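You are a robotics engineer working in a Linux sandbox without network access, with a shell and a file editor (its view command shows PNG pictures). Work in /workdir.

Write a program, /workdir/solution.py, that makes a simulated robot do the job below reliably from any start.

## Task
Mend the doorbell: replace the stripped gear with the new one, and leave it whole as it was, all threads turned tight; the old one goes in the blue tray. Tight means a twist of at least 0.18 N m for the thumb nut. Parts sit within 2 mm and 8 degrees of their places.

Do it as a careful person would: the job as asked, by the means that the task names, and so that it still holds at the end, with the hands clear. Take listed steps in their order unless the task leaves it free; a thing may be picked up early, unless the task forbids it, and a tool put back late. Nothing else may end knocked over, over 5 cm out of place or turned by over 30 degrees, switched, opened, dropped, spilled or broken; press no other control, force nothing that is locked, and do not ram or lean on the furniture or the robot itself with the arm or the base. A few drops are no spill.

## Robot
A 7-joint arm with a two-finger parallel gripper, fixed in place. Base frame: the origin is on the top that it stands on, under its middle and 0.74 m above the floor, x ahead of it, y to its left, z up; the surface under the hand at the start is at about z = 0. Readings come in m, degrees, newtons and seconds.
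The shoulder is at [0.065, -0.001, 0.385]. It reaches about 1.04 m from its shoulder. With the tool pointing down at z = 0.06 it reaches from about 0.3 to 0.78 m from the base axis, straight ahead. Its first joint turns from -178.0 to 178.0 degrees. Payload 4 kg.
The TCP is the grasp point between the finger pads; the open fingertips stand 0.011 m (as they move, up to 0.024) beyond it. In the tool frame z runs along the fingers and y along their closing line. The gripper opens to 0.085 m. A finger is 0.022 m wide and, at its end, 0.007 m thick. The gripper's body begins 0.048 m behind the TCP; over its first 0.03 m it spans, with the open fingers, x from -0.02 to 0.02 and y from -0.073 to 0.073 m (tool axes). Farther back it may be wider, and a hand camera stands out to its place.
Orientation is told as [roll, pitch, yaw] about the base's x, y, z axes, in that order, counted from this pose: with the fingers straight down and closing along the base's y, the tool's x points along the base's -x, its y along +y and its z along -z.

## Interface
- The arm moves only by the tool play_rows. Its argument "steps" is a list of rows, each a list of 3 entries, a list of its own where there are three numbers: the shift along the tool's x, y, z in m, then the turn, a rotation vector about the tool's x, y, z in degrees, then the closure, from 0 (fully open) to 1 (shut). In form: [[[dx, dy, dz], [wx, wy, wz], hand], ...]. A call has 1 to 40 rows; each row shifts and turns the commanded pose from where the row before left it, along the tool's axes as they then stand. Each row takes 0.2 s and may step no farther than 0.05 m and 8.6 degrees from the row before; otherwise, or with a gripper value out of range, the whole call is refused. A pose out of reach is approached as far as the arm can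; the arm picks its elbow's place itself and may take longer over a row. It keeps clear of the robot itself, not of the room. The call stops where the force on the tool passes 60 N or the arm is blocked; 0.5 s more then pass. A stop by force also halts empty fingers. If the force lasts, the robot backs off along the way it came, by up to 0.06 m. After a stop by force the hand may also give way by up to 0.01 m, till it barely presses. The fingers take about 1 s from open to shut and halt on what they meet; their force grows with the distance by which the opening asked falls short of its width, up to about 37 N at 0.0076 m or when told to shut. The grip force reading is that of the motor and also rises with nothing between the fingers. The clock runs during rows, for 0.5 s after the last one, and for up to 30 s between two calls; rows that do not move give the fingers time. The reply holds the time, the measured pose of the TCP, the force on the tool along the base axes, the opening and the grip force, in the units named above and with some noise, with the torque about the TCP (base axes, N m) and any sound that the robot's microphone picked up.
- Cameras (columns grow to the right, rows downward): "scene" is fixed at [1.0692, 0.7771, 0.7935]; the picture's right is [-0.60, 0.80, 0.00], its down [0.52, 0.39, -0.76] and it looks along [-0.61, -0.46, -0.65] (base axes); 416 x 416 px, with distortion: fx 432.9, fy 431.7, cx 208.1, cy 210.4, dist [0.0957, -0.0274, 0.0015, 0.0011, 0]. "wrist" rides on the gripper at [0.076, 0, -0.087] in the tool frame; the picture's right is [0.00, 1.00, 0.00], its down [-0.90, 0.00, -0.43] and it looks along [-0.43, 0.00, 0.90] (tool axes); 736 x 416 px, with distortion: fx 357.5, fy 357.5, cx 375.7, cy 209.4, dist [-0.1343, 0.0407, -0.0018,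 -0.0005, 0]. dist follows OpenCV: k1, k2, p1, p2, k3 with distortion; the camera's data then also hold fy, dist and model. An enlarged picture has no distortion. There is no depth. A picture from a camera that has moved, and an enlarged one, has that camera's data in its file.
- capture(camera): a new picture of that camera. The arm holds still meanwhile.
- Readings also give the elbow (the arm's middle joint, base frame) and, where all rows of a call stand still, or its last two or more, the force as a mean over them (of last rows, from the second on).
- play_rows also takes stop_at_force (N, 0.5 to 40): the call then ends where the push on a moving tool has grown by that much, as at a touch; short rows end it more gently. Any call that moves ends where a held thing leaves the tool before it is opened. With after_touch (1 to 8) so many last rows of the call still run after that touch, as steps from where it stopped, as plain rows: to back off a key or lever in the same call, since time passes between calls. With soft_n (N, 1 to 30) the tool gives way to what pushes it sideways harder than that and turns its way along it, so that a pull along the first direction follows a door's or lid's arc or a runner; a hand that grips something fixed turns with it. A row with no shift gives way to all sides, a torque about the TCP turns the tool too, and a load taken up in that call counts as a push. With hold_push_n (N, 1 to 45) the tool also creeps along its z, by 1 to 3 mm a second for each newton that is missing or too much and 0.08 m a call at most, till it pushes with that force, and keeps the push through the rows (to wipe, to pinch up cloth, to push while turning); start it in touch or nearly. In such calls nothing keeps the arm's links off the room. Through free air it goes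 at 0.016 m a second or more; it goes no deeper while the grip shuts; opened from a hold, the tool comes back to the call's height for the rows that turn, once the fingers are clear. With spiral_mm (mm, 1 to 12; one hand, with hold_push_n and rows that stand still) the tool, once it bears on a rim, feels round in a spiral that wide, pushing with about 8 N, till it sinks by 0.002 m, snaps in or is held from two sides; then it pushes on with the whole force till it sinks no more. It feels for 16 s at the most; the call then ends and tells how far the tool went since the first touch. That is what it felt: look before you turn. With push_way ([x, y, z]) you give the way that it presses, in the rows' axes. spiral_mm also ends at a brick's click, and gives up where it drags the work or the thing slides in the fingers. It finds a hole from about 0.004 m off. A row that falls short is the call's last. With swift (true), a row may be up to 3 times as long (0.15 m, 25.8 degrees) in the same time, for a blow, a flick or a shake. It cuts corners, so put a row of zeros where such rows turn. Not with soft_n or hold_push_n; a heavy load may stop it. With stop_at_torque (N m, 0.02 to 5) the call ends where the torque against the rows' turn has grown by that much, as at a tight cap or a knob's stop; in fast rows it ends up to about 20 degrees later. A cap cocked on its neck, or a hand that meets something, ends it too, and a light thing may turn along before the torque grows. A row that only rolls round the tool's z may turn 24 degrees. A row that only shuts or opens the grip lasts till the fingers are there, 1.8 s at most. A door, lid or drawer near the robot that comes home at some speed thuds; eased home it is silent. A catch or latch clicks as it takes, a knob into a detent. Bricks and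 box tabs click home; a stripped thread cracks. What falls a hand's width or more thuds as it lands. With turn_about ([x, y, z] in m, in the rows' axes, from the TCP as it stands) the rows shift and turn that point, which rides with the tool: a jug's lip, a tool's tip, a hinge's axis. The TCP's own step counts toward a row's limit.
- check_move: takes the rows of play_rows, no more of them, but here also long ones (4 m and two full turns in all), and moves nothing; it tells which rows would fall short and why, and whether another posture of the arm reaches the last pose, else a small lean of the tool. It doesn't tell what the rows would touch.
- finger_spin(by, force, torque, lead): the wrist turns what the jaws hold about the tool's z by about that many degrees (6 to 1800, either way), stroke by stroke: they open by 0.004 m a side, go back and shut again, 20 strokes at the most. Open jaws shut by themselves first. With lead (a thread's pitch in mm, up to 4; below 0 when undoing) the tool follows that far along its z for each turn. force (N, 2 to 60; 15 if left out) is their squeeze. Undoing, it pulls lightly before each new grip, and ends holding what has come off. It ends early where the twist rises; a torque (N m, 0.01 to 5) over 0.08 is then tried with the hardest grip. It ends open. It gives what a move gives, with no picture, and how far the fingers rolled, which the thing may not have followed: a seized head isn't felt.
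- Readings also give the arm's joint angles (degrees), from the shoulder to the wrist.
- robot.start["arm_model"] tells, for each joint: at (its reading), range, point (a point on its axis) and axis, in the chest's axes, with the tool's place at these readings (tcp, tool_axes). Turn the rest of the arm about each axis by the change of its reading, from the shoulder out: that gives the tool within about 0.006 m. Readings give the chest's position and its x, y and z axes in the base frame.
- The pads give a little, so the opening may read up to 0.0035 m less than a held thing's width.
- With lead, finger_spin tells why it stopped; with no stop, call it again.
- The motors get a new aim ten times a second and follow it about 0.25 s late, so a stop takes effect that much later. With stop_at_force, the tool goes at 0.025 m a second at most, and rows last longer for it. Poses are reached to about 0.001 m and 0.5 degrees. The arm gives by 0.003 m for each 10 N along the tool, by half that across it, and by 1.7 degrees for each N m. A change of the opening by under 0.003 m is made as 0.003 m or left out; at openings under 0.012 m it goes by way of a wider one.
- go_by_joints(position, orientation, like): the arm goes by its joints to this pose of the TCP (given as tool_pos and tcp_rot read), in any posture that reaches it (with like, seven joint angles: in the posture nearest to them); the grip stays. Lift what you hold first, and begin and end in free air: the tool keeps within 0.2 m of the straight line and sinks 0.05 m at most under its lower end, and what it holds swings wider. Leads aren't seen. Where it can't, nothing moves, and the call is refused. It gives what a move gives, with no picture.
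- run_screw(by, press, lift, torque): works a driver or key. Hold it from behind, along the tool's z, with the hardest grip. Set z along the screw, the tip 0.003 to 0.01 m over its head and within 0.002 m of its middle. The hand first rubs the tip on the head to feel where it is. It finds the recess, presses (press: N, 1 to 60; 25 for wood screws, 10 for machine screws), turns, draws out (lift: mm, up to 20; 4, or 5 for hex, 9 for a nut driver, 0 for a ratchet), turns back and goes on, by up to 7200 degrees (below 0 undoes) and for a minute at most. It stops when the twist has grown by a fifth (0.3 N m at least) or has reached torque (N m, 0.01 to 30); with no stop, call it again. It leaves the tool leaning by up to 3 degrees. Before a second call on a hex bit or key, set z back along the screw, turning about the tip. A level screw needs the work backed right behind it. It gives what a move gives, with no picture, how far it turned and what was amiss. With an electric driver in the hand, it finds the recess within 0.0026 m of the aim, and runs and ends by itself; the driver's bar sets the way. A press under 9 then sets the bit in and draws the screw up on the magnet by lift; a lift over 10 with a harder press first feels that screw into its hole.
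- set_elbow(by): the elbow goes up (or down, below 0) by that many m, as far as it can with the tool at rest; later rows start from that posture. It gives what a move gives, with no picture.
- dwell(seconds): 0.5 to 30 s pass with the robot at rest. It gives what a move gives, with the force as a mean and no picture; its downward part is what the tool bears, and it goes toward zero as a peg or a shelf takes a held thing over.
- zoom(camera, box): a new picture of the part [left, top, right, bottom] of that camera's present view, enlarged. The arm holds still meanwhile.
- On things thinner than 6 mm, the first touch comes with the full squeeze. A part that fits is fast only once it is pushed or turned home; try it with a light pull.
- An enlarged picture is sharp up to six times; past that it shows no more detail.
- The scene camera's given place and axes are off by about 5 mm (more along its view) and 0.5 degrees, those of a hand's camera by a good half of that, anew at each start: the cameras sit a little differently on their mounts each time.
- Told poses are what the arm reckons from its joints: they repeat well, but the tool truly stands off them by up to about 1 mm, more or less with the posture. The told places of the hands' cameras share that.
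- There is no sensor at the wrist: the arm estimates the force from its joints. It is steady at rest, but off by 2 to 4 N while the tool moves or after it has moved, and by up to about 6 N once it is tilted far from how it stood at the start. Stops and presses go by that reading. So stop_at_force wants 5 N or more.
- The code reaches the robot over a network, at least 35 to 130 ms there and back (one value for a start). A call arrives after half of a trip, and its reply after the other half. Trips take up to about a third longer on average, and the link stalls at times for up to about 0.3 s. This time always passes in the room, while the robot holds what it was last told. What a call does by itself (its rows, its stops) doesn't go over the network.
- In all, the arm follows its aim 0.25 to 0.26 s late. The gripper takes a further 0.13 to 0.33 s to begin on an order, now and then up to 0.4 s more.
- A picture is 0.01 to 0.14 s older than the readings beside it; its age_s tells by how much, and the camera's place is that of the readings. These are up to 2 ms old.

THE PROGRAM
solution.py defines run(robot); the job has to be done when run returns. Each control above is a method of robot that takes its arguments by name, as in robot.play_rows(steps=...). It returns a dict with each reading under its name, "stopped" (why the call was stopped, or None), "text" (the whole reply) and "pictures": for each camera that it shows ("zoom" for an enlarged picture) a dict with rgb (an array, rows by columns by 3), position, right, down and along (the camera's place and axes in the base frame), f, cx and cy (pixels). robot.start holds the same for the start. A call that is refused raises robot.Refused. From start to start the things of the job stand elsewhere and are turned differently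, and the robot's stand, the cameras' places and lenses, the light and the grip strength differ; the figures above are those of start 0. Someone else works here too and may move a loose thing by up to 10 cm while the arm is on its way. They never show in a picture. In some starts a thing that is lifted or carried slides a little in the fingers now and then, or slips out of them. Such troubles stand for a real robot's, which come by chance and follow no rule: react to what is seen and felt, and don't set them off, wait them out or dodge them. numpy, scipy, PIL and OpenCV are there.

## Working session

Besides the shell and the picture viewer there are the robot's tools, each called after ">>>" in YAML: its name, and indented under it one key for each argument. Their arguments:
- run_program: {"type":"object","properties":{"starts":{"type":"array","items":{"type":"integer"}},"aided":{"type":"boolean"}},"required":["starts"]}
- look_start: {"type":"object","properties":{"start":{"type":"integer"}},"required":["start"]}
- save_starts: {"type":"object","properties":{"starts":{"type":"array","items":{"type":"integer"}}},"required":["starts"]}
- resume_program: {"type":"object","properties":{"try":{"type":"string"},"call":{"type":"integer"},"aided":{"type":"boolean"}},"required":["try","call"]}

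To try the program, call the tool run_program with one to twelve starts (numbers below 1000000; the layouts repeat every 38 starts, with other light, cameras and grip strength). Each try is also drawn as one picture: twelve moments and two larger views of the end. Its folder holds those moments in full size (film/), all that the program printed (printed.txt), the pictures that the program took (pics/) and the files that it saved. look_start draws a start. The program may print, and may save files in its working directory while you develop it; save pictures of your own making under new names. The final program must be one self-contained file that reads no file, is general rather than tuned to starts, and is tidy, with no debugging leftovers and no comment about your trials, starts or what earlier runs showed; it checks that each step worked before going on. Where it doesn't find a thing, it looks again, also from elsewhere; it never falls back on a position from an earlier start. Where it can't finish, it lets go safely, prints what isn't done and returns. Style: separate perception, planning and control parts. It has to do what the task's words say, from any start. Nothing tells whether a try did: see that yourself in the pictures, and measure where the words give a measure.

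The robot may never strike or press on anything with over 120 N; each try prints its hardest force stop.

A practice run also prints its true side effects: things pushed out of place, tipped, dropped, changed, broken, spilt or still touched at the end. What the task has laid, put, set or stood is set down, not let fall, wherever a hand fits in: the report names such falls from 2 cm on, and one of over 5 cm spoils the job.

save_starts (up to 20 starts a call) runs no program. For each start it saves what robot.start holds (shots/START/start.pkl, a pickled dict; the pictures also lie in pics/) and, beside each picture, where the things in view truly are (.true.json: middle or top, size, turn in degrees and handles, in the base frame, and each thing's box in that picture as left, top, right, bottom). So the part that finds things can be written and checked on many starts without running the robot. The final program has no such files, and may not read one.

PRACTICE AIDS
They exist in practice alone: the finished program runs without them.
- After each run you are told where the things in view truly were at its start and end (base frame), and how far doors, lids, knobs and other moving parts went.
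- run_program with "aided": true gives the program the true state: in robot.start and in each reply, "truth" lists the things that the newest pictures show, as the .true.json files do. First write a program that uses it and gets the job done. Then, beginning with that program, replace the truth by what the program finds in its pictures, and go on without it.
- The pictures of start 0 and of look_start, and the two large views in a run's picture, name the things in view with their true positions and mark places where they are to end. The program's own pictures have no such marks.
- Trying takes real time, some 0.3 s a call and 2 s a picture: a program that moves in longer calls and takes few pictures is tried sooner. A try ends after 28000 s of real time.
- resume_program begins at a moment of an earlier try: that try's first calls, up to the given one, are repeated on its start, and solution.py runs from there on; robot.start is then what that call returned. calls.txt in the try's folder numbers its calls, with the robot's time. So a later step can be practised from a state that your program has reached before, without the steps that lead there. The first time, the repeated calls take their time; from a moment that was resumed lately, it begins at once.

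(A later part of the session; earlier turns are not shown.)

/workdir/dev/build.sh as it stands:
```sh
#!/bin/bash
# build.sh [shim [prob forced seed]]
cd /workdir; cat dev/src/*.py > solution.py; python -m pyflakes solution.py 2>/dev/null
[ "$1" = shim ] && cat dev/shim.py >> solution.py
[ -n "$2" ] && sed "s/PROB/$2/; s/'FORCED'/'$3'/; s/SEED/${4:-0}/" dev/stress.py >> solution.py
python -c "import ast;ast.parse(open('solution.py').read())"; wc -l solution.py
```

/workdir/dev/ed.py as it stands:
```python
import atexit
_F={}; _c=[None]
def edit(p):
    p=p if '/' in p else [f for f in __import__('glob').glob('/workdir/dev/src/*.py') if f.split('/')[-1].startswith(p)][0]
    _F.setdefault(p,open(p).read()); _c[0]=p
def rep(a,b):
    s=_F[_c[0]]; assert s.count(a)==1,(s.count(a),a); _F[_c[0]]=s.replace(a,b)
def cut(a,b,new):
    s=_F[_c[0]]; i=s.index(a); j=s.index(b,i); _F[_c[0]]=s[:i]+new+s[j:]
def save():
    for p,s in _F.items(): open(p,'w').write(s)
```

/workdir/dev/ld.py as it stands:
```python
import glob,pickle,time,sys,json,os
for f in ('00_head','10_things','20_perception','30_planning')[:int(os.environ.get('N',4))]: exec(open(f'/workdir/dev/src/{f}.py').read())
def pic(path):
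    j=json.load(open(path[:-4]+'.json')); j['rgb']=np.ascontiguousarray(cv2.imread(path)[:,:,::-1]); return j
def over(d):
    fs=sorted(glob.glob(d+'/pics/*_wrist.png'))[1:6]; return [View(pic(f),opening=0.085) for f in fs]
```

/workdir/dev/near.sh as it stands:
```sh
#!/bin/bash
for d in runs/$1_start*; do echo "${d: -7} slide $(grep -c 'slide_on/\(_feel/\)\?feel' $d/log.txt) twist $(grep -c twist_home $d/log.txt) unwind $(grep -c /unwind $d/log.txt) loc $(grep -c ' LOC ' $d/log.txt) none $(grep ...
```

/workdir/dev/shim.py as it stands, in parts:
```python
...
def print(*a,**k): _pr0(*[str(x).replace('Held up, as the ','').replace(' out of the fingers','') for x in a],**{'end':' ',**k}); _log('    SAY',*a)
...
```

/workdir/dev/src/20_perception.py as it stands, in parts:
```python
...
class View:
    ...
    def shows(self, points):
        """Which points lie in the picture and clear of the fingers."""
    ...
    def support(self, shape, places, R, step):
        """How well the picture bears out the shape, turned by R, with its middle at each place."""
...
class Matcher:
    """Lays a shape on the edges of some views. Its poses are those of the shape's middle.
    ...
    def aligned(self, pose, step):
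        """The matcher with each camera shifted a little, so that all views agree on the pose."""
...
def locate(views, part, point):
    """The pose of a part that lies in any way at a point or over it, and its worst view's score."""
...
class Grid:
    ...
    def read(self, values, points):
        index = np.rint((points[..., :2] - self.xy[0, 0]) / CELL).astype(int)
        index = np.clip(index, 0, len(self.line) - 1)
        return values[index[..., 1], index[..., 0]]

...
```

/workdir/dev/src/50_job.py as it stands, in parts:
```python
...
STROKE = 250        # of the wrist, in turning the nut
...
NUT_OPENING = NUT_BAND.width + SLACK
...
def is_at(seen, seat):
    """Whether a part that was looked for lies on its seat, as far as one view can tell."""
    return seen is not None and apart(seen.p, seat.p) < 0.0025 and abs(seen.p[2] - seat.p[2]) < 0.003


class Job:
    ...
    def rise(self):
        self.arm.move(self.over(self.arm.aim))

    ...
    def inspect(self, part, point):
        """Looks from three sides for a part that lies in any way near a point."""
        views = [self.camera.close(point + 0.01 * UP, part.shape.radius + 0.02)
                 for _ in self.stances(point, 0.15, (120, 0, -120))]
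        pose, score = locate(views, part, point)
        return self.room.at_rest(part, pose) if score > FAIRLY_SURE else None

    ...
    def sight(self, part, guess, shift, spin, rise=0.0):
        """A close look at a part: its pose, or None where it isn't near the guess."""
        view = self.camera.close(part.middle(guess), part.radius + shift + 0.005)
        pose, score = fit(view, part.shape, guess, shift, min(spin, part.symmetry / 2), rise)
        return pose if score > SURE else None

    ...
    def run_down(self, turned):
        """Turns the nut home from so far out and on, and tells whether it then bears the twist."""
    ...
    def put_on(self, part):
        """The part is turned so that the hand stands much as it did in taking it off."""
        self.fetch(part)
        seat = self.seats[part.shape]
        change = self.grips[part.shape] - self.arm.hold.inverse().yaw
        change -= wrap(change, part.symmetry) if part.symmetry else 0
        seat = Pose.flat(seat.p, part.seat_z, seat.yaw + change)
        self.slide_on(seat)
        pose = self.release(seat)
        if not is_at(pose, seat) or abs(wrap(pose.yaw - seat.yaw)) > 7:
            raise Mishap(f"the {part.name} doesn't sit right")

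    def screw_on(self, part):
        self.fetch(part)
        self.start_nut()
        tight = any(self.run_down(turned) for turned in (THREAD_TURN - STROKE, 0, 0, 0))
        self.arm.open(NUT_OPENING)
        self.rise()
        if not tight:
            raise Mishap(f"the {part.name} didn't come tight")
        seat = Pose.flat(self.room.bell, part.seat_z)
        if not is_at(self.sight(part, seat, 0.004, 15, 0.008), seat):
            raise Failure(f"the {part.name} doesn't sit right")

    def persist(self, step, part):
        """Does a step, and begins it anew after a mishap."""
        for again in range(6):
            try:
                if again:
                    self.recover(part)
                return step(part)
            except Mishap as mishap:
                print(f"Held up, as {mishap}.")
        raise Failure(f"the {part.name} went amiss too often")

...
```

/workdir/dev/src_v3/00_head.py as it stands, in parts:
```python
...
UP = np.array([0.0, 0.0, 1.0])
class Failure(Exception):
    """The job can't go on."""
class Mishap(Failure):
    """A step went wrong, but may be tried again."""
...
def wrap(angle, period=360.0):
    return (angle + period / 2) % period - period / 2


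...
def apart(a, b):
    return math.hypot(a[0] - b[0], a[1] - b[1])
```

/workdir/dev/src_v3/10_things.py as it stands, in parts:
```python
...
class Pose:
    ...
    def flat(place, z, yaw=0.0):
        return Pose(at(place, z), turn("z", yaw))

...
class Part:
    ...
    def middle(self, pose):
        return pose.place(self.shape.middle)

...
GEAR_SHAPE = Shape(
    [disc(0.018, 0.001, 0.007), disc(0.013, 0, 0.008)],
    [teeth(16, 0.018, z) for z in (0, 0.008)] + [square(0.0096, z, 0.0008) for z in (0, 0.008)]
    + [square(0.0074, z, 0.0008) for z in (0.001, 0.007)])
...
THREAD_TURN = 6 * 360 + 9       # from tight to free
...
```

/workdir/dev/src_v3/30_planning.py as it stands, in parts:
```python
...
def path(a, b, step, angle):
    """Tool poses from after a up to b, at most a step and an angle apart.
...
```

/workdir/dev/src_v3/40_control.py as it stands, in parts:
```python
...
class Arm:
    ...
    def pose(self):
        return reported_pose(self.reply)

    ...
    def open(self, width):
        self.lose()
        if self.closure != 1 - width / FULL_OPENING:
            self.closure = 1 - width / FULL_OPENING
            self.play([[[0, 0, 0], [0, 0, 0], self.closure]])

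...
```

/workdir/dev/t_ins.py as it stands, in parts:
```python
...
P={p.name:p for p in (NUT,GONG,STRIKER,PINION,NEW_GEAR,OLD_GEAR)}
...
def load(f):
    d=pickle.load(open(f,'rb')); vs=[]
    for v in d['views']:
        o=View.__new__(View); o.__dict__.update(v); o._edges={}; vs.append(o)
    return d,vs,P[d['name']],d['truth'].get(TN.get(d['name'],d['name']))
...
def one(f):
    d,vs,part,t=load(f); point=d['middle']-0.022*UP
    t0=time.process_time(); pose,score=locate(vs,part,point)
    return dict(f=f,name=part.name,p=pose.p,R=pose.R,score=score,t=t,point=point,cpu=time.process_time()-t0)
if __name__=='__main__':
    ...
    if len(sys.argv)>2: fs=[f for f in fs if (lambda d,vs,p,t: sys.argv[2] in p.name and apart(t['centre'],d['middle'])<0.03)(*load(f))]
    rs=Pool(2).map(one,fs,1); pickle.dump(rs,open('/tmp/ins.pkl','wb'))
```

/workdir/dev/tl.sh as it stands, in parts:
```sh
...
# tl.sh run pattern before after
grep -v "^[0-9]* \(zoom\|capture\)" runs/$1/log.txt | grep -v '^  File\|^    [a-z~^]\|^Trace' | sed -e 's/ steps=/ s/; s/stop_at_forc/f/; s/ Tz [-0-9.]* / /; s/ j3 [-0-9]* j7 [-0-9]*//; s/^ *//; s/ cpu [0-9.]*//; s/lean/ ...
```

>>> run_program:
  starts: [40,38,41,44,45,46]
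  aided: true

```text
start 40: the program ran to its end; ended at 204 s after 61 calls; force stops 0; side effects: none; picture: runs/030_start40/film.png
truly, at the start (base frame, m): new gear middle [0.696, 0.333, 0.004], turned -142.0 degrees; brass gong middle [0.59, 0.41, 0.059], turned -180.0 degrees; thumb nut middle [0.59, 0.41, 0.094], turned -180.0 degrees; scrap top [0.36, 0.39, 0.004], turned 176.0 degrees; leaflet middle [0.43, 0.073, 0.133], turned -168.0 degrees
truly, at the end (base frame, m): new gear middle [0.696, 0.333, 0.004], turned -142.0 degrees; brass gong middle [0.59, 0.41, 0.059], turned 180.0 degrees; thumb nut middle [0.59, 0.41, 0.094], turned 155.0 degrees; scrap top [0.36, 0.39, 0.004], turned 176.0 degrees; blue tray middle [0.36, 0.39, 0.013], turned 176.0 degrees; leaflet middle [0.43, 0.073, 0.133], turned -168.0 degrees
grip 32.5 undone -61 f3: 17 f6: 21 f12: 21 f20: 22 stroke 23 stroke 24 stroke 24 True 25

start 38: the program ran to its end; ended at 214 s after 61 calls; force stops 0; side effects: none; picture: runs/030_start38/film.png
truly, at the start (base frame, m): new gear middle [0.798, 0.232, 0.004], turned -127.0 degrees; brass gong middle [0.59, 0.41, 0.059], turned -180.0 degrees; thumb nut middle [0.59, 0.41, 0.094], turned -180.0 degrees; scrap top [0.36, 0.39, 0.004], turned 176.0 degrees; leaflet middle [0.495, 0.161, 0.133], turned 176.0 degrees; blue tray middle [0.36, 0.39, 0.013], turned 176.0 degrees
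truly, at the end (base frame, m): new gear middle [0.798, 0.232, 0.004], turned -127.0 degrees; brass gong middle [0.59, 0.41, 0.059], turned 180.0 degrees; thumb nut middle [0.59, 0.41, 0.094], turned 155.0 degrees; scrap top [0.36, 0.39, 0.004], turned 176.0 degrees; blue tray middle [0.36, 0.39, 0.013], turned 176.0 degrees; leaflet middle [0.495, 0.161, 0.133], turned 176.0 degrees
grip 35.8 undone -61 f3: 19 f6: 21 f12: 22 f20: 22 stroke 23 stroke 24 stroke 25 True 25

start 41: the program ran to its end; ended at 196 s after 63 calls; force stops 0; side effects: none; picture: runs/030_start41/film.png
truly, at the start (base frame, m): new gear middle [0.772, -0.144, 0.004], turned -71.0 degrees; brass gong middle [0.636, -0.057, 0.059], turned 135.0 degrees; thumb nut middle [0.636, -0.057, 0.094], turned 135.0 degrees; scrap top [0.46, 0.092, 0.004], turned 131.0 degrees; leaflet middle [0.413, -0.23, 0.133], turned 118.0 degrees
truly, at the end (base frame, m): new gear middle [0.772, -0.144, 0.004], turned -71.0 degrees; brass gong middle [0.636, -0.057, 0.059], turned 135.0 degrees; thumb nut middle [0.636, -0.057, 0.094], turned 111.0 degrees; blue tray middle [0.46, 0.092, 0.013], turned 131.0 degrees; leaflet middle [0.413, -0.23, 0.133], turned 118.0 degrees
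grip 39.1 undone -60 f3: 17 f6: 21 f12: 21 f20: 22 stroke 23 stroke 24 stroke 25 True 24

start 44: the program ran to its end; ended at 205 s after 61 calls; force stops 0; side effects: none; picture: runs/030_start44/film.png
truly, at the start (base frame, m): new gear middle [0.655, -0.329, 0.004], turned 97.0 degrees; brass gong middle [0.636, -0.198, 0.059], turned 135.0 degrees; thumb nut middle [0.636, -0.198, 0.094], turned 135.0 degrees; scrap top [0.46, -0.049, 0.004], turned 131.0 degrees; blue tray middle [0.46, -0.049, 0.013], turned 131.0 degrees; maple block middle [0.298, 0.218, 0.01], turned -135.0 degrees; walnut strip middle [0.194, 0.103, 0.01], turned -134.0 degrees
truly, at the end (base frame, m): new gear middle [0.655, -0.329, 0.004], turned 97.0 degrees; brass gong middle [0.636, -0.198, 0.059], turned 135.0 degrees; thumb nut middle [0.636, -0.198, 0.094], turned 109.0 degrees; scrap top [0.46, -0.049, 0.004], turned 131.0 degrees; leaflet middle [0.436, -0.349, 0.133], turned 143.0 degrees; blue tray middle [0.46, -0.049, 0.013], turned 131.0 degrees
grip 42.7 undone -60 f3: 22 f6: 22 f12: 23 f20: 24 stroke 24 stroke 25 stroke 26 True 26

start 45: the program ran to its end; ended at 185 s after 61 calls; force stops 0; side effects: none; picture: runs/030_start45/film.png
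truly, at the start (base frame, m): new gear middle [0.769, -0.18, 0.004], turned -111.0 degrees; brass gong middle [0.566, -0.127, 0.059], turned 135.0 degrees; thumb nut middle [0.566, -0.127, 0.094], turned 135.0 degrees; scrap top [0.389, 0.021, 0.004], turned 131.0 degrees; leaflet middle [0.263, -0.232, 0.133], turned 116.0 degrees; blue tray middle [0.389, 0.021, 0.013], turned 131.0 degrees
truly, at the end (base frame, m): new gear middle [0.769, -0.18, 0.004], turned -111.0 degrees; brass gong middle [0.566, -0.127, 0.059], turned 135.0 degrees; thumb nut middle [0.566, -0.127, 0.094], turned 110.0 degrees; scrap top [0.389, 0.021, 0.004], turned 131.0 degrees; blue tray middle [0.389, 0.021, 0.013], turned 131.0 degrees; leaflet middle [0.263, -0.232, 0.133], turned 116.0 degrees
grip 34.2 undone -60 f3: 20 f6: 21 f12: 22 f20: 23 stroke 23 stroke 24 stroke 25 True 25

start 46: the program ran to its end; ended at 187 s after 61 calls; force stops 0; side effects: none; picture: runs/030_start46/film.png
truly, at the start (base frame, m): new gear middle [0.568, -0.271, 0.004], turned -94.0 degrees; brass gong middle [0.566, -0.127, 0.059], turned 135.0 degrees; thumb nut middle [0.566, -0.127, 0.094], turned 135.0 degrees; scrap top [0.389, 0.021, 0.004], turned 131.0 degrees; blue tray middle [0.389, 0.021, 0.013], turned 131.0 degrees; maple block middle [0.227, 0.289, 0.01], turned -135.0 degrees; maple block middle [0.176, 0.34, 0.01], turned -134.0 degrees
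truly, at the end (base frame, m): new gear middle [0.568, -0.271, 0.004], turned -94.0 degrees; brass gong middle [0.566, -0.127, 0.059], turned 135.0 degrees; thumb nut middle [0.566, -0.127, 0.094], turned 111.0 degrees; blue tray middle [0.389, 0.021, 0.013], turned 131.0 degrees; leaflet middle [0.359, -0.367, 0.133], turned 118.0 degrees
grip 33.2 undone -60 f3: 20 f6: 20 f12: 21 f20: 21 stroke 22 stroke 23 stroke 24 True 24
```

```bash
cd /workdir
python - <<'E'
exec(open('/workdir/dev/ed.py').read())
edit('50')
rep('''        change -= wrap(change, part.symmetry) if part.symmetry else 0
''','''        change -= wrap(change, part.symmetry or 180)
''')
cut('''        tight = any(self.run_down(turned)''','''    def persist''','''        tight = any(self.run_down(turned) for turned in [THREAD_TURN - STROKE] + 7 * [0])
        self.arm.open(NUT_OPENING)
        self.rise()
        seat = Pose.flat(self.room.bell, part.seat_z)
        seated = is_at(self.sight(part, seat, 0.004, 15, 0.008), seat)
        if not (tight or seated):
            raise Mishap(f"the {part.name} didn't take the thread")
        if not (tight and seated):
            raise Failure(f"the {part.name} " + ("stands too high" if tight else "didn't come tight"))

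''')
save()
E
dev/build.sh shim
```

```text
1830 solution.py
```

>>> run_program:
  starts: [42,47,48,49,50,51,52,53]
  aided: true

```text
start 42: the program ran to its end; ended at 367 s after 152 calls; force stops 0; side effects: none; picture: runs/031_start42/film.png
truly, at the start (base frame, m): new gear middle [0.839, -0.266, 0.004], turned -79.0 degrees; brass gong middle [0.636, -0.057, 0.059], turned 135.0 degrees; thumb nut middle [0.636, -0.057, 0.094], turned 135.0 degrees; scrap top [0.46, 0.092, 0.004], turned 131.0 degrees; leaflet middle [0.391, -0.207, 0.133], turned 151.0 degrees
truly, at the end (base frame, m): new gear middle [0.839, -0.266, 0.004], turned -79.0 degrees; brass gong middle [0.636, -0.057, 0.059], turned 135.0 degrees; thumb nut middle [0.636, -0.057, 0.094], turned 135.0 degrees; scrap top [0.46, 0.092, 0.004], turned 131.0 degrees; leaflet middle [0.391, -0.207, 0.133], turned 151.0 degrees; blue tray middle [0.46, 0.092, 0.013], turned 131.0 degrees
Stopped, as the new gear wasn't found within reach. Not done: find the new gear; take off the thumb nut; take off the gong; take off the striker; take off the pinion; lay in the tray the stripped gear; put on the new gear; put on the pinion; put on the striker; put on the gong; screw on the thumb nut

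start 47: the program ran to its end; ended at 611 s after 326 calls; force stops 0; side effects: none; picture: runs/031_start47/film.png
truly, at the start (base frame, m): new gear middle [0.546, -0.175, 0.004], turned -46.0 degrees; brass gong middle [0.53, -0.021, 0.059], turned 135.0 degrees; thumb nut middle [0.53, -0.021, 0.094], turned 135.0 degrees; scrap top [0.354, 0.127, 0.004], turned 131.0 degrees; blue tray middle [0.354, 0.127, 0.013], turned 131.0 degrees
truly, at the end (base frame, m): brass gong middle [0.53, -0.021, 0.059], turned 135.0 degrees; thumb nut middle [0.53, -0.021, 0.094], turned -20.0 degrees; stripped gear middle [0.355, 0.128, 0.008], turned -149.0 degrees; scrap top [0.354, 0.127, 0.004], turned 131.0 degrees; leaflet middle [0.336, -0.222, 0.133], turned 143.0 degrees; blue tray middle [0.354, 0.127, 0.013], turned 131.0 degrees
The doorbell is mended.

start 48: the program ran to its end; ended at 588 s after 314 calls; force stops 0; side effects: none; picture: runs/031_start48/film.png
truly, at the start (base frame, m): new gear middle [0.687, -0.348, 0.004], turned -108.0 degrees; brass gong middle [0.566, -0.127, 0.059], turned 135.0 degrees; thumb nut middle [0.566, -0.127, 0.094], turned 135.0 degrees; scrap top [0.389, 0.021, 0.004], turned 131.0 degrees; blue tray middle [0.389, 0.021, 0.013], turned 131.0 degrees; maple block middle [0.227, 0.289, 0.01], turned -135.0 degrees; maple block middle [0.176, 0.34, 0.01], turned -134.0 degrees
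truly, at the end (base frame, m): brass gong middle [0.566, -0.128, 0.059], turned 135.0 degrees; thumb nut middle [0.566, -0.127, 0.094], turned -16.0 degrees; stripped gear middle [0.39, 0.022, 0.008], turned -149.0 degrees; leaflet middle [0.292, -0.223, 0.133], turned 118.0 degrees; blue tray middle [0.389, 0.021, 0.013], turned 131.0 degrees
The doorbell is mended.

start 49: the program ran to its end; ended at 575 s after 298 calls; force stops 0; side effects: none; picture: runs/031_start49/film.png
truly, at the start (base frame, m): new gear middle [0.629, 0.358, 0.004], turned -5.0 degrees; brass gong middle [0.49, 0.41, 0.059], turned -180.0 degrees; thumb nut middle [0.49, 0.41, 0.094], turned -180.0 degrees; scrap top [0.26, 0.39, 0.004], turned 176.0 degrees; leaflet middle [0.465, 0.074, 0.133], turned 178.0 degrees; blue tray middle [0.26, 0.39, 0.013], turned 176.0 degrees
truly, at the end (base frame, m): brass gong middle [0.489, 0.41, 0.059], turned 180.0 degrees; thumb nut middle [0.49, 0.41, 0.094], turned 25.0 degrees; stripped gear middle [0.258, 0.392, 0.008], turned -107.0 degrees; scrap top [0.26, 0.39, 0.004], turned 176.0 degrees; blue tray middle [0.26, 0.39, 0.013], turned 176.0 degrees; leaflet middle [0.465, 0.074, 0.133], turned 178.0 degrees
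The doorbell is mended.

start 50: the program ran to its end; ended at 612 s after 319 calls; force stops 0; side effects: none; picture: runs/031_start50/film.png
truly, at the start (base frame, m): new gear middle [0.741, -0.31, 0.004], turned 134.0 degrees; brass gong middle [0.601, -0.163, 0.059], turned 135.0 degrees; thumb nut middle [0.601, -0.163, 0.094], turned 135.0 degrees; scrap top [0.424, -0.014, 0.004], turned 131.0 degrees; leaflet middle [0.392, -0.272, 0.133], turned 136.0 degrees
truly, at the end (base frame, m): brass gong middle [0.601, -0.162, 0.059], turned 135.0 degrees; thumb nut middle [0.601, -0.163, 0.094], turned -49.0 degrees; stripped gear middle [0.426, -0.012, 0.008], turned -149.0 degrees; scrap top [0.424, -0.014, 0.004], turned 131.0 degrees; leaflet middle [0.392, -0.272, 0.133], turned 136.0 degrees; blue tray middle [0.424, -0.014, 0.013], turned 131.0 degrees
The doorbell is mended.

start 51: the program ran to its end; ended at 435 s after 168 calls; force stops 0; side effects: none; picture: runs/031_start51/film.png
truly, at the start (base frame, m): new gear middle [0.833, -0.397, 0.004], turned 130.0 degrees; brass gong middle [0.601, -0.163, 0.059], turned 135.0 degrees; thumb nut middle [0.601, -0.163, 0.094], turned 135.0 degrees; scrap top [0.424, -0.014, 0.004], turned 131.0 degrees; leaflet middle [0.351, -0.283, 0.133], turned 152.0 degrees
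truly, at the end (base frame, m): new gear middle [0.833, -0.397, 0.004], turned 130.0 degrees; brass gong middle [0.601, -0.163, 0.059], turned 135.0 degrees; thumb nut middle [0.601, -0.163, 0.094], turned 135.0 degrees; scrap top [0.424, -0.014, 0.004], turned 131.0 degrees; leaflet middle [0.351, -0.283, 0.133], turned 152.0 degrees; blue tray middle [0.424, -0.014, 0.013], turned 131.0 degrees
Stopped, as the new gear wasn't found within reach. Not done: find the new gear; take off the thumb nut; take off the gong; take off the striker; take off the pinion; lay in the tray the stripped gear; put on the new gear; put on the pinion; put on the striker; put on the gong; screw on the thumb nut

start 52: the program ran to its end; ended at 642 s after 343 calls; force stops 0; side effects: none; picture: runs/031_start52/film.png
truly, at the start (base frame, m): new gear middle [0.729, -0.136, 0.004], turned -159.0 degrees; brass gong middle [0.53, -0.021, 0.059], turned 135.0 degrees; thumb nut middle [0.53, -0.021, 0.094], turned 135.0 degrees; scrap top [0.354, 0.127, 0.004], turned 131.0 degrees; leaflet middle [0.384, -0.169, 0.133], turned 137.0 degrees
truly, at the end (base frame, m): brass gong middle [0.531, -0.021, 0.059], turned 128.0 degrees; thumb nut middle [0.53, -0.021, 0.094], turned -19.0 degrees; stripped gear middle [0.357, 0.127, 0.008], turned -149.0 degrees; scrap top [0.354, 0.127, 0.004], turned 131.0 degrees; leaflet middle [0.384, -0.169, 0.133], turned 137.0 degrees; blue tray middle [0.354, 0.127, 0.013], turned 131.0 degrees
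pinion slipped. The doorbell is mended.

start 53: the program ran to its end; ended at 372 s after 154 calls; force stops 0; side effects: none; picture: runs/031_start53/film.png
truly, at the start (base frame, m): new gear middle [0.769, 0.445, 0.004], turned -123.0 degrees; brass gong middle [0.49, 0.41, 0.059], turned -180.0 degrees; thumb nut middle [0.49, 0.41, 0.094], turned -180.0 degrees; scrap top [0.26, 0.39, 0.004], turned 176.0 degrees; leaflet middle [0.345, 0.077, 0.133], turned 174.0 degrees; blue tray middle [0.26, 0.39, 0.013], turned 176.0 degrees
truly, at the end (base frame, m): new gear middle [0.769, 0.445, 0.004], turned -123.0 degrees; brass gong middle [0.49, 0.41, 0.059], turned -180.0 degrees; thumb nut middle [0.49, 0.41, 0.094], turned -180.0 degrees; scrap top [0.26, 0.39, 0.004], turned 176.0 degrees; blue tray middle [0.26, 0.39, 0.013], turned 176.0 degrees; leaflet middle [0.345, 0.077, 0.133], turned 174.0 degrees
Stopped, as the new gear wasn't found within reach. Not done: find the new gear; take off the thumb nut; take off the gong; take off the striker; take off the pinion; lay in the tray the stripped gear; put on the new gear; put on the pinion; put on the striker; put on the gong; screw on the thumb nut
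```

```bash
cd /workdir; for s in 42 51 53; do echo == $s; grep "SAY\|LOC \|GRASP\|TRUE new gear\|FIT gear" runs/031_start$s/log.txt | sed -e 's/^ *//; s/ cpu [0-9.]*//' | cut -c1-190 | head -14; done; cat dev/t_mc.py | head -50
```

```text
== 42
TRUE new gear (0.839, -0.266, 0.004) -79.0 0 0.0
LOC gear [ 0.8397 -0.2657 -0.0016] yaw 10.9 lean 0.6 score 0.000 from [ 0.837 -0.264  0.004] ERR [ 0.7  0.3 -1.6] yaw -0.1 truetilt 0
LOC gear [ 0.8394 -0.266  -0.0016] yaw 11.1 lean 0.1 score 0.000 from [ 0.841 -0.266  0.004] ERR [ 0.4 -0.  -1.6] yaw 0.1 truetilt 0
LOC gear [ 0.192  -0.0761 -0.0017] yaw 105.8 lean 79.4 score 0.028 from [ 0.208 -0.071  0.004] ERR [-645.4  193.5   -5. ] yaw 4.8 truetilt 0
LOC gear [ 0.3201 -0.4032  0.    ] yaw 3.7 lean 77.0 score 0.004 from [ 0.334 -0.404  0.004] ERR [-516.4 -134.3   -3.1] yaw -7.3 truetilt 0
LOC gear [ 0.6019 -0.117   0.0249] yaw -45.4 lean 79.9 score 0.022 from [ 0.596 -0.112  0.004] ERR [-239.9  146.2   21.6] yaw 33.6 truetilt 0
LOC gear [ 0.6614 -0.111   0.034 ] yaw 85.0 lean 75.2 score 0.013 from [ 0.662 -0.115  0.023] ERR [-179.1  158.6   31. ] yaw -16.0 truetilt 0
LOC gear [ 0.8402 -0.2654 -0.0013] yaw 10.9 lean 0.0 score 0.000 from [ 0.84  -0.267  0.004] ERR [ 1.2  0.6 -1.3] yaw -0.1 truetilt 0
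LOC gear [ 0.6818 -0.007   0.0067] yaw 67.5 lean 75.9 score 0.018 from [0.675 0.006 0.004] ERR [-159.9  256.2    3.7] yaw -33.5 truetilt 0
LOC gear [ 0.608  -0.0015  0.0355] yaw 33.6 lean 65.6 score 0.014 from [0.609 0.003 0.023] ERR [-228.9  261.4   33.1] yaw 22.6 truetilt 0
LOC gear [ 0.7012 -0.0144  0.0415] yaw 31.3 lean 77.4 score 0.010 from [ 0.696 -0.021  0.023] ERR [-140.5  248.8   38.4] yaw 20.3 truetilt 0
LOC gear [ 0.84   -0.2657 -0.0016] yaw 11.1 lean 0.2 score 0.000 from [ 0.837 -0.265  0.004] ERR [ 1.   0.3 -1.6] yaw 0.1 truetilt 0
LOC gear [ 0.69   -0.0155  0.0276] yaw 39.6 lean 70.8 score 0.018 from [ 0.693 -0.016  0.004] ERR [-146.3  253.2   24.9] yaw 28.6 truetilt 0
LOC gear [ 0.5764 -0.293  -0.0007] yaw 118.5 lean 80.7 score 0.017 from [ 0.597 -0.283  0.004] ERR [-261.1  -23.3   -4.1] yaw 17.5 truetilt 0
== 51
TRUE new gear (0.833, -0.397, 0.004) 130.0 0 0.0
LOC gear [ 8.341e-01 -3.958e-01 -1.000e-04] yaw 40.1 lean 0.5 score 0.000 from [ 0.825 -0.39   0.004] ERR [ 1.1  1.1 -0.1] yaw 0.1 truetilt 0
LOC gear [ 0.8331 -0.3956 -0.0009] yaw 39.6 lean 0.4 score 0.000 from [ 0.833 -0.396  0.004] ERR [ 0.1  1.4 -1. ] yaw -0.4 truetilt 0
LOC gear [ 0.1937 -0.4891  0.0137] yaw -45.2 lean 85.7 score 0.028 from [ 0.209 -0.48   0.004] ERR [-636.5  -89.3   10. ] yaw 4.8 truetilt 0
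LOC gear [ 0.169  -0.1467  0.035 ] yaw 33.2 lean 75.1 score 0.050 from [ 0.167 -0.147  0.004] ERR [-666.2  253.5   32. ] yaw -6.8 truetilt 0
LOC gear [ 0.2729 -0.4827 -0.0027] yaw -17.9 lean 81.4 score 0.003 from [ 0.272 -0.474  0.004] ERR [-557.6  -82.7   -6.1] yaw 32.1 truetilt 0
LOC gear [ 0.5639 -0.2234  0.0135] yaw -49.9 lean 82.9 score 0.008 from [ 0.551 -0.21   0.004] ERR [-271.9  170.8   10. ] yaw 0.1 truetilt 0
LOC gear [ 0.6113 -0.2188  0.0217] yaw 23.8 lean 76.3 score 0.010 from [ 0.62  -0.222  0.023] ERR [-222.3  182.    18.6] yaw -16.2 truetilt 0
LOC gear [ 0.5867 -0.2455  0.0189] yaw -37.3 lean 82.2 score 0.009 from [ 0.578 -0.231  0.023] ERR [-249.1  148.7   15.4] yaw 12.7 truetilt 0
LOC gear [ 8.347e-01 -3.960e-01 -1.000e-04] yaw 39.7 lean 0.4 score 0.000 from [ 0.836 -0.395  0.004] ERR [ 1.7  1.  -0.1] yaw -0.3 truetilt 0
LOC gear [ 0.6575 -0.1187  0.0221] yaw 39.3 lean 79.9 score 0.025 from [ 0.653 -0.113  0.004] ERR [-178.3  275.6   18.8] yaw -0.7 truetilt 0
LOC gear [ 0.6003 -0.0944  0.0452] yaw 105.7 lean 62.4 score 0.008 from [ 0.584 -0.101  0.023] ERR [-230.2  305.2   43. ] yaw -24.3 truetilt 0
LOC gear [ 0.617  -0.1004  0.0394] yaw -70.0 lean 71.5 score 0.009 from [ 0.629 -0.089  0.004] ERR [-213.3  299.3   36.7] yaw -20.0 truetilt 0
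LOC gear [ 8.340e-01 -3.961e-01 -5.000e-04] yaw 40.1 lean 0.3 score 0.000 from [ 0.83  -0.399  0.004] ERR [ 1.   0.9 -0.5] yaw 0.1 truetilt 0
== 53
TRUE new gear (0.769, 0.445, 0.004) -123.0 0 0.0
LOC gear [ 0.7698  0.4445 -0.0017] yaw 56.5 lean 0.8 score 0.000 from [0.768 0.444 0.004] ERR [ 0.8 -0.5 -1.7] yaw -0.5 truetilt 0
LOC gear [ 7.680e-01  4.438e-01 -3.000e-04] yaw 56.5 lean 0.6 score 0.000 from [0.768 0.443 0.004] ERR [-1.  -1.2 -0.3] yaw -0.5 truetilt 0
LOC gear [0.1265 0.1131 0.0008] yaw 82.8 lean 66.6 score 0.033 from [0.123 0.095 0.004] ERR [-642.8 -335.5   -1.6] yaw 25.8 truetilt 0
LOC gear [0.5023 0.3472 0.0113] yaw 0.5 lean 77.6 score 0.026 from [0.495 0.342 0.004] ERR [-266.6 -101.7    8.2] yaw 33.5 truetilt 0
LOC gear [0.5444 0.3914 0.0261] yaw 74.0 lean 76.8 score 0.011 from [0.549 0.396 0.023] ERR [-228.3  -52.2   23. ] yaw 17.0 truetilt 0
LOC gear [0.5165 0.3479 0.014 ] yaw -1.5 lean 76.0 score 0.030 from [0.528 0.348 0.023] ERR [-252.5 -101.    10.9] yaw 31.5 truetilt 0
LOC gear [ 0.7687  0.4445 -0.0025] yaw 56.8 lean 0.9 score 0.000 from [0.768 0.446 0.004] ERR [-0.3 -0.6 -2.5] yaw -0.2 truetilt 0
LOC gear [0.4807 0.49   0.0241] yaw 79.7 lean 74.7 score 0.020 from [0.474 0.482 0.004] ERR [-288.3   41.1   21.2] yaw 22.7 truetilt 0
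LOC gear [0.4178 0.4233 0.0341] yaw 84.6 lean 70.6 score 0.008 from [0.429 0.431 0.023] ERR [-355.   -21.8   31.4] yaw 27.6 truetilt 0
LOC gear [0.5084 0.4885 0.019 ] yaw 92.3 lean 76.5 score 0.021 from [0.507 0.476 0.023] ERR [-260.6   39.6   15.9] yaw 35.3 truetilt 0
LOC gear [0.7683 0.4438 0.0012] yaw 56.8 lean 0.6 score 0.000 from [0.768 0.443 0.004] ERR [-0.7 -1.2  1.2] yaw -0.2 truetilt 0
LOC gear [0.4884 0.4889 0.0223] yaw -1.0 lean 75.7 score 0.020 from [0.498 0.479 0.004] ERR [-280.6   40.    19.3] yaw 32.0 truetilt 0
LOC gear [0.5387 0.4537 0.0178] yaw 40.6 lean 70.4 score 0.023 from [0.537 0.446 0.023] ERR [-233.2    6.3   15.1] yaw -16.4 truetilt 0
exec(open('/workdir/dev/ld.py').read())
from collections import Counter
rng=np.random.default_rng(0); C=Counter(); T0=time.time()
for d in sorted(glob.glob(sys.argv[1])):
    L=[l for l in open(d+'/log.txt') if 'TRUE brass gong' in l][0]; c=np.array(eval(L[L.index('('):L.index(')')+1]))[:2]
    views=over(d); wood=np.median([table_hues(v,c) for v in views],0); m=Mosaic(views,wood,c,0.45)
    room=Room(Pose.flat(c,0,base_yaw(views,c)),m); room.fixed[TRAY]=m.tray()[0]
    room.parts={}
    for part in (NUT,GONG):
        hold=[g for g in grasps(part) if g.plain][0].hold
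        s,f=plan_spot(room,part,hold,hand_points(0.026),outward(c)); room.parts[part]=Pose.flat(s,0)
    keep=dict(room.parts)
    for part,leans in ((PINION,(68,)),(NUT,(90,133))):
      for lean in leans:
        for k in range(6):
            room.parts={p:q for p,q in keep.items() if p is not part}
            while True:
                R=turn('z',rng.uniform(0,360))@turn('y',lean)@turn('z',0 if part is STRIKER else rng.uniform(0,360))
                xy=c+rng.uniform(0.08,0.2)*heading(rng.uniform(0,360)); pose=Pose(at(xy,0),R); pose=pose.shifted(-part.lowest(pose)*UP)
                h=pose.place(part.shape.hull)
                if room.gap(h).min()>0 and room.leaflet_gap(h).min()>0: break
            g=plan_grasp(room,part,pose); key=(part.name,lean)
            if g is None:
                C[key,'blocked' if room.neighbours(part,pose) else 'none']+=1
                if not room.neighbours(part,pose): print(d[-2:],key,np.round(xy,2),'r %.2f leaf %.3f gap %.3f'%(apart(xy,SHOULDER),room.leaflet_gap(h).min(),room.gap(h,most=0.05).min()))
                continue
            try: s,f=plan_spot(room,part,g.hold,hand_points(g.width),g.tool(pose).yaw)
            except Failure: C[key,'nospot']+=1; continue
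            res=resting_tilt(part,g.hold)[1]; C[key,'plain' if g.plain else 'res<=30' if res<=30 else 'res<=80' if res<=80 else 'res>80']+=1
for key in sorted({k[0] for k in C}): print(key,{k[1]:v for k,v in sorted(C.items()) if k[0]==key})
print(time.time()-T0)
```

```bash
cd /workdir && python - <<'E'
import glob,json,numpy as np,re
rows={}
for f in glob.glob('shots/*/pics/*scene*.true.json')+glob.glob('shots/*/*scene*.true.json'):
    s=int(f.split('/')[1]); j=json.load(open(f))
    ts=j if isinstance(j,list) else j.get('things',j)
    d={t['name']:t for t in ts} if isinstance(ts,list) else ts
    if 'new gear' in d:
        g=d['new gear']; c=g.get('centre') or g.get('middle'); b=d.get('brass gong',{}); bc=b.get('centre') or b.get('middle')
        rows[s]=(round(np.hypot(c[0]-0.06,c[1]),3),c[:2],None if bc is None else round(np.hypot(c[0]-bc[0],c[1]-bc[1]),3))
print(len(rows))
for s,r in sorted(rows.items(),key=lambda x:-x[1][0])[:14]: print(s,r)
E
```

```text
38
13 (np.float64(0.869), [0.833, -0.397], np.float64(0.33))
15 (np.float64(0.837), [0.769, 0.445], np.float64(0.281))
24 (np.float64(0.835), [0.851, -0.267], np.float64(0.257))
4 (np.float64(0.823), [0.839, -0.266], np.float64(0.291))
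37 (np.float64(0.79), [0.776, -0.333], np.float64(0.249))
17 (np.float64(0.784), [0.761, 0.352], np.float64(0.181))
0 (np.float64(0.774), [0.798, 0.232], np.float64(0.274))
12 (np.float64(0.748), [0.741, -0.309], np.float64(0.202))
23 (np.float64(0.742), [0.786, -0.151], np.float64(0.152))
5 (np.float64(0.742), [0.761, -0.244], np.float64(0.133))
7 (np.float64(0.731), [0.769, -0.18], np.float64(0.21))
31 (np.float64(0.728), [0.774, -0.144], np.float64(0.139))
3 (np.float64(0.726), [0.772, -0.144], np.float64(0.161))
21 (np.float64(0.72), [0.78, -0.009], np.float64(0.3))
```

```bash
cd /workdir && ls runs/0*_start*/loc_*.pkl | wc -l; python - <<'E'
s=open('dev/t_ins.py').read()
s=s.replace("""    t0=time.process_time(); pose,score=locate(vs,part,point)
    return dict(""","""    vs=[v for v in vs if v.shows(point)]
    if not vs: return None
    t0=time.process_time(); pose,score=locate(vs,part,point); mid=part.middle(pose)
    m=Matcher(vs,part.shape,UP,True,True,()).aligned(Pose(mid,pose.R),0.0002)
    per=sorted(float(v.support(part.shape,mid[None],pose.R,0.0002)[0]) for v in m.views)
    return dict(per=per,""").replace("pickle.dump(rs,","pickle.dump([r for r in rs if r],")
open('dev/t_ins.py','w').write(s)
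E
cat > dev/t_ins2.py <<'E'
import sys; sys.path.insert(0,'dev'); import os; os.environ['N']='3'
from t_ins import *
rs=pickle.load(open('/tmp/ins.pkl','rb')); out=[]
for r in rs:
    part=P[r['name']]; t=r['t']; pose=Pose(r['p'],r['R']); mid=part.middle(pose)
    near=apart(t['centre'],r['point'])<0.025 and t['centre'][2]>-0.01
    tl=t['tilt'] if part.shape is not GEAR_SHAPE else min(t['tilt'],180-t['tilt'])
    ok=near and np.linalg.norm(mid-t['centre'])<0.0045 and abs(pose.lean-tl)<8
    out.append((part.name,'OK' if ok else 'MISS' if near else 'false',np.mean(r['per']),str(np.round(r['per'],3)),pose.lean,tl,r['f'][5:]))
from itertools import groupby
for k,g in groupby(sorted(out),key=lambda o:o[:2]):
    g=list(g); print(k,len(g))
    for o in (g[:4] if k[1]=='OK' else g[-4:]): print('     %.3f %s lean %3.0f/%3d %s'%o[2:])
E
OMP_NUM_THREADS=1 python dev/t_ins.py 'runs/0[23][0-9]_start*'; python dev/t_ins2.py
```

```text
225
Still running in the background as job /tmp/bash_jobs.1000/598fe4c474ea (pid 28266).
```

```bash
ls /tmp/bash_jobs.1000/598fe4c474ea; cat /tmp/bash_jobs.1000/598fe4c474ea/stdout /tmp/bash_jobs.1000/598fe4c474ea/stderr | tail -70; ps aux | grep t_ins | head -4
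```

```text
pid
rc
stderr
stdout
waiter
225
('gong', 'OK') 17
     0.129 [0.106 0.123 0.158] lean   1/  0 025_start32/loc_123.pkl
     0.132 [0.104 0.126 0.165] lean   1/  0 027_start22/loc_411.pkl
     0.133 [0.109 0.114 0.178] lean   0/  0 027_start22/loc_382.pkl
     0.138 [0.101 0.154 0.159] lean   0/  0 025_start28/loc_122.pkl
('new gear', 'OK') 46
     0.222 [0.2   0.202 0.265] lean   1/  0 025_start32/loc_032.pkl
     0.229 [0.197 0.212 0.277] lean   1/  0 031_start52/loc_034.pkl
     0.242 [0.22  0.25  0.257] lean   0/  0 028_start46/loc_032.pkl
     0.244 [0.212 0.231 0.29 ] lean   1/  0 025_start29/loc_032.pkl
('new gear', 'false') 32
     0.098 [0.033 0.036 0.227] lean  67/  0 031_start53/loc_054.pkl
     0.104 [0.028 0.048 0.235] lean  79/  0 031_start42/loc_054.pkl
     0.106 [0.028 0.143 0.149] lean  86/  0 031_start51/loc_056.pkl
     0.118 [0.022 0.163 0.169] lean  80/  0 031_start42/loc_076.pkl
('pinion', 'MISS') 1
     0.061 [0.032 0.036 0.115] lean  93/ 90 025_start28/loc_293.pkl
('pinion', 'OK') 26
     0.088 [0.076 0.09  0.098] lean  67/ 67 027_start29/loc_208.pkl
     0.093 [0.077 0.1   0.101] lean  67/ 67 027_start29/loc_174.pkl
     0.104 [0.094 0.095 0.122] lean  90/ 90 025_start28/loc_371.pkl
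     0.104 [0.099 0.104 0.108] lean  67/ 67 027_start29/loc_252.pkl
('pinion', 'false') 23
     0.069 [0.014 0.123] lean 147/ 67 027_start29/loc_214.pkl
     0.077 [0.016 0.138] lean 147/ 90 025_start28/loc_349.pkl
     0.081 [0.03  0.133] lean  91/ 67 027_start29/loc_180.pkl
     0.101 [0.101 0.101] lean 148/ 90 025_start28/loc_365.pkl
('striker', 'OK') 23
     0.129 [0.125 0.125 0.136] lean 179/180 025_start25/loc_308.pkl
     0.129 [0.123 0.126 0.138] lean 179/180 025_start35/loc_186.pkl
     0.129 [0.124 0.13  0.133] lean 178/180 025_start35/loc_202.pkl
     0.130 [0.125 0.13  0.136] lean 178/180 025_start35/loc_218.pkl
('striker', 'false') 1
     0.076 [0.029 0.124] lean  53/180 025_start35/loc_240.pkl
('stripped gear', 'OK') 13
     0.141 [0.137 0.138 0.149] lean   0/  0 025_start29/loc_177.pkl
     0.161 [0.159 0.161 0.162] lean   1/  0 027_start25/loc_208.pkl
     0.162 [0.155 0.155 0.176] lean   1/  0 025_start32/loc_294.pkl
     0.188 [0.182 0.186 0.195] lean   1/  0 025_start28/loc_504.pkl
('stripped gear', 'false') 14
     0.139 [0.016 0.016 0.384] lean  83/ 90 025_start30/loc_284.pkl
     0.302 [0.302] lean  67/  0 025_start28/loc_570.pkl
     0.328 [0.328] lean  69/  0 025_start28/loc_498.pkl
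     0.329 [0.329] lean  68/  0 025_start28/loc_441.pkl
('thumb nut', 'OK') 12
     0.109 [0.1   0.107 0.121] lean  90/ 90 027_start22/loc_498.pkl
     0.125 [0.12  0.122 0.132] lean 132/133 027_start29/loc_464.pkl
     0.162 [0.146 0.164 0.175] lean  91/ 90 025_start34/loc_105.pkl
     0.183 [0.132 0.165 0.251] lean   1/  0 027_start29/loc_496.pkl
('thumb nut', 'false') 16
     0.087 [0.023 0.151] lean  85/ 90 025_start36/loc_736.pkl
     0.100 [0.016 0.185] lean 149/ 90 025_start36/loc_714.pkl
     0.121 [0.078 0.165] lean  34/ 90 025_start36/loc_686.pkl
     0.149 [0.149] lean 132/ 90 025_start36/loc_770.pkl
agent    28597  0.0  0.0   4320  2648 ?        S    03:09   0:00 grep t_ins
```

```bash
cd /workdir && python - <<'E'
exec(open('/workdir/dev/ed.py').read())
edit('50')
rep('''        pose, score = locate(views, part, point)
''','''        views = [view for view in views if view.shows(point)]
        if len(views) < 2:
            return None
        pose, score = locate(views, part, point)
''')
save()
E
dev/build.sh shim
```

```text
1833 solution.py
```

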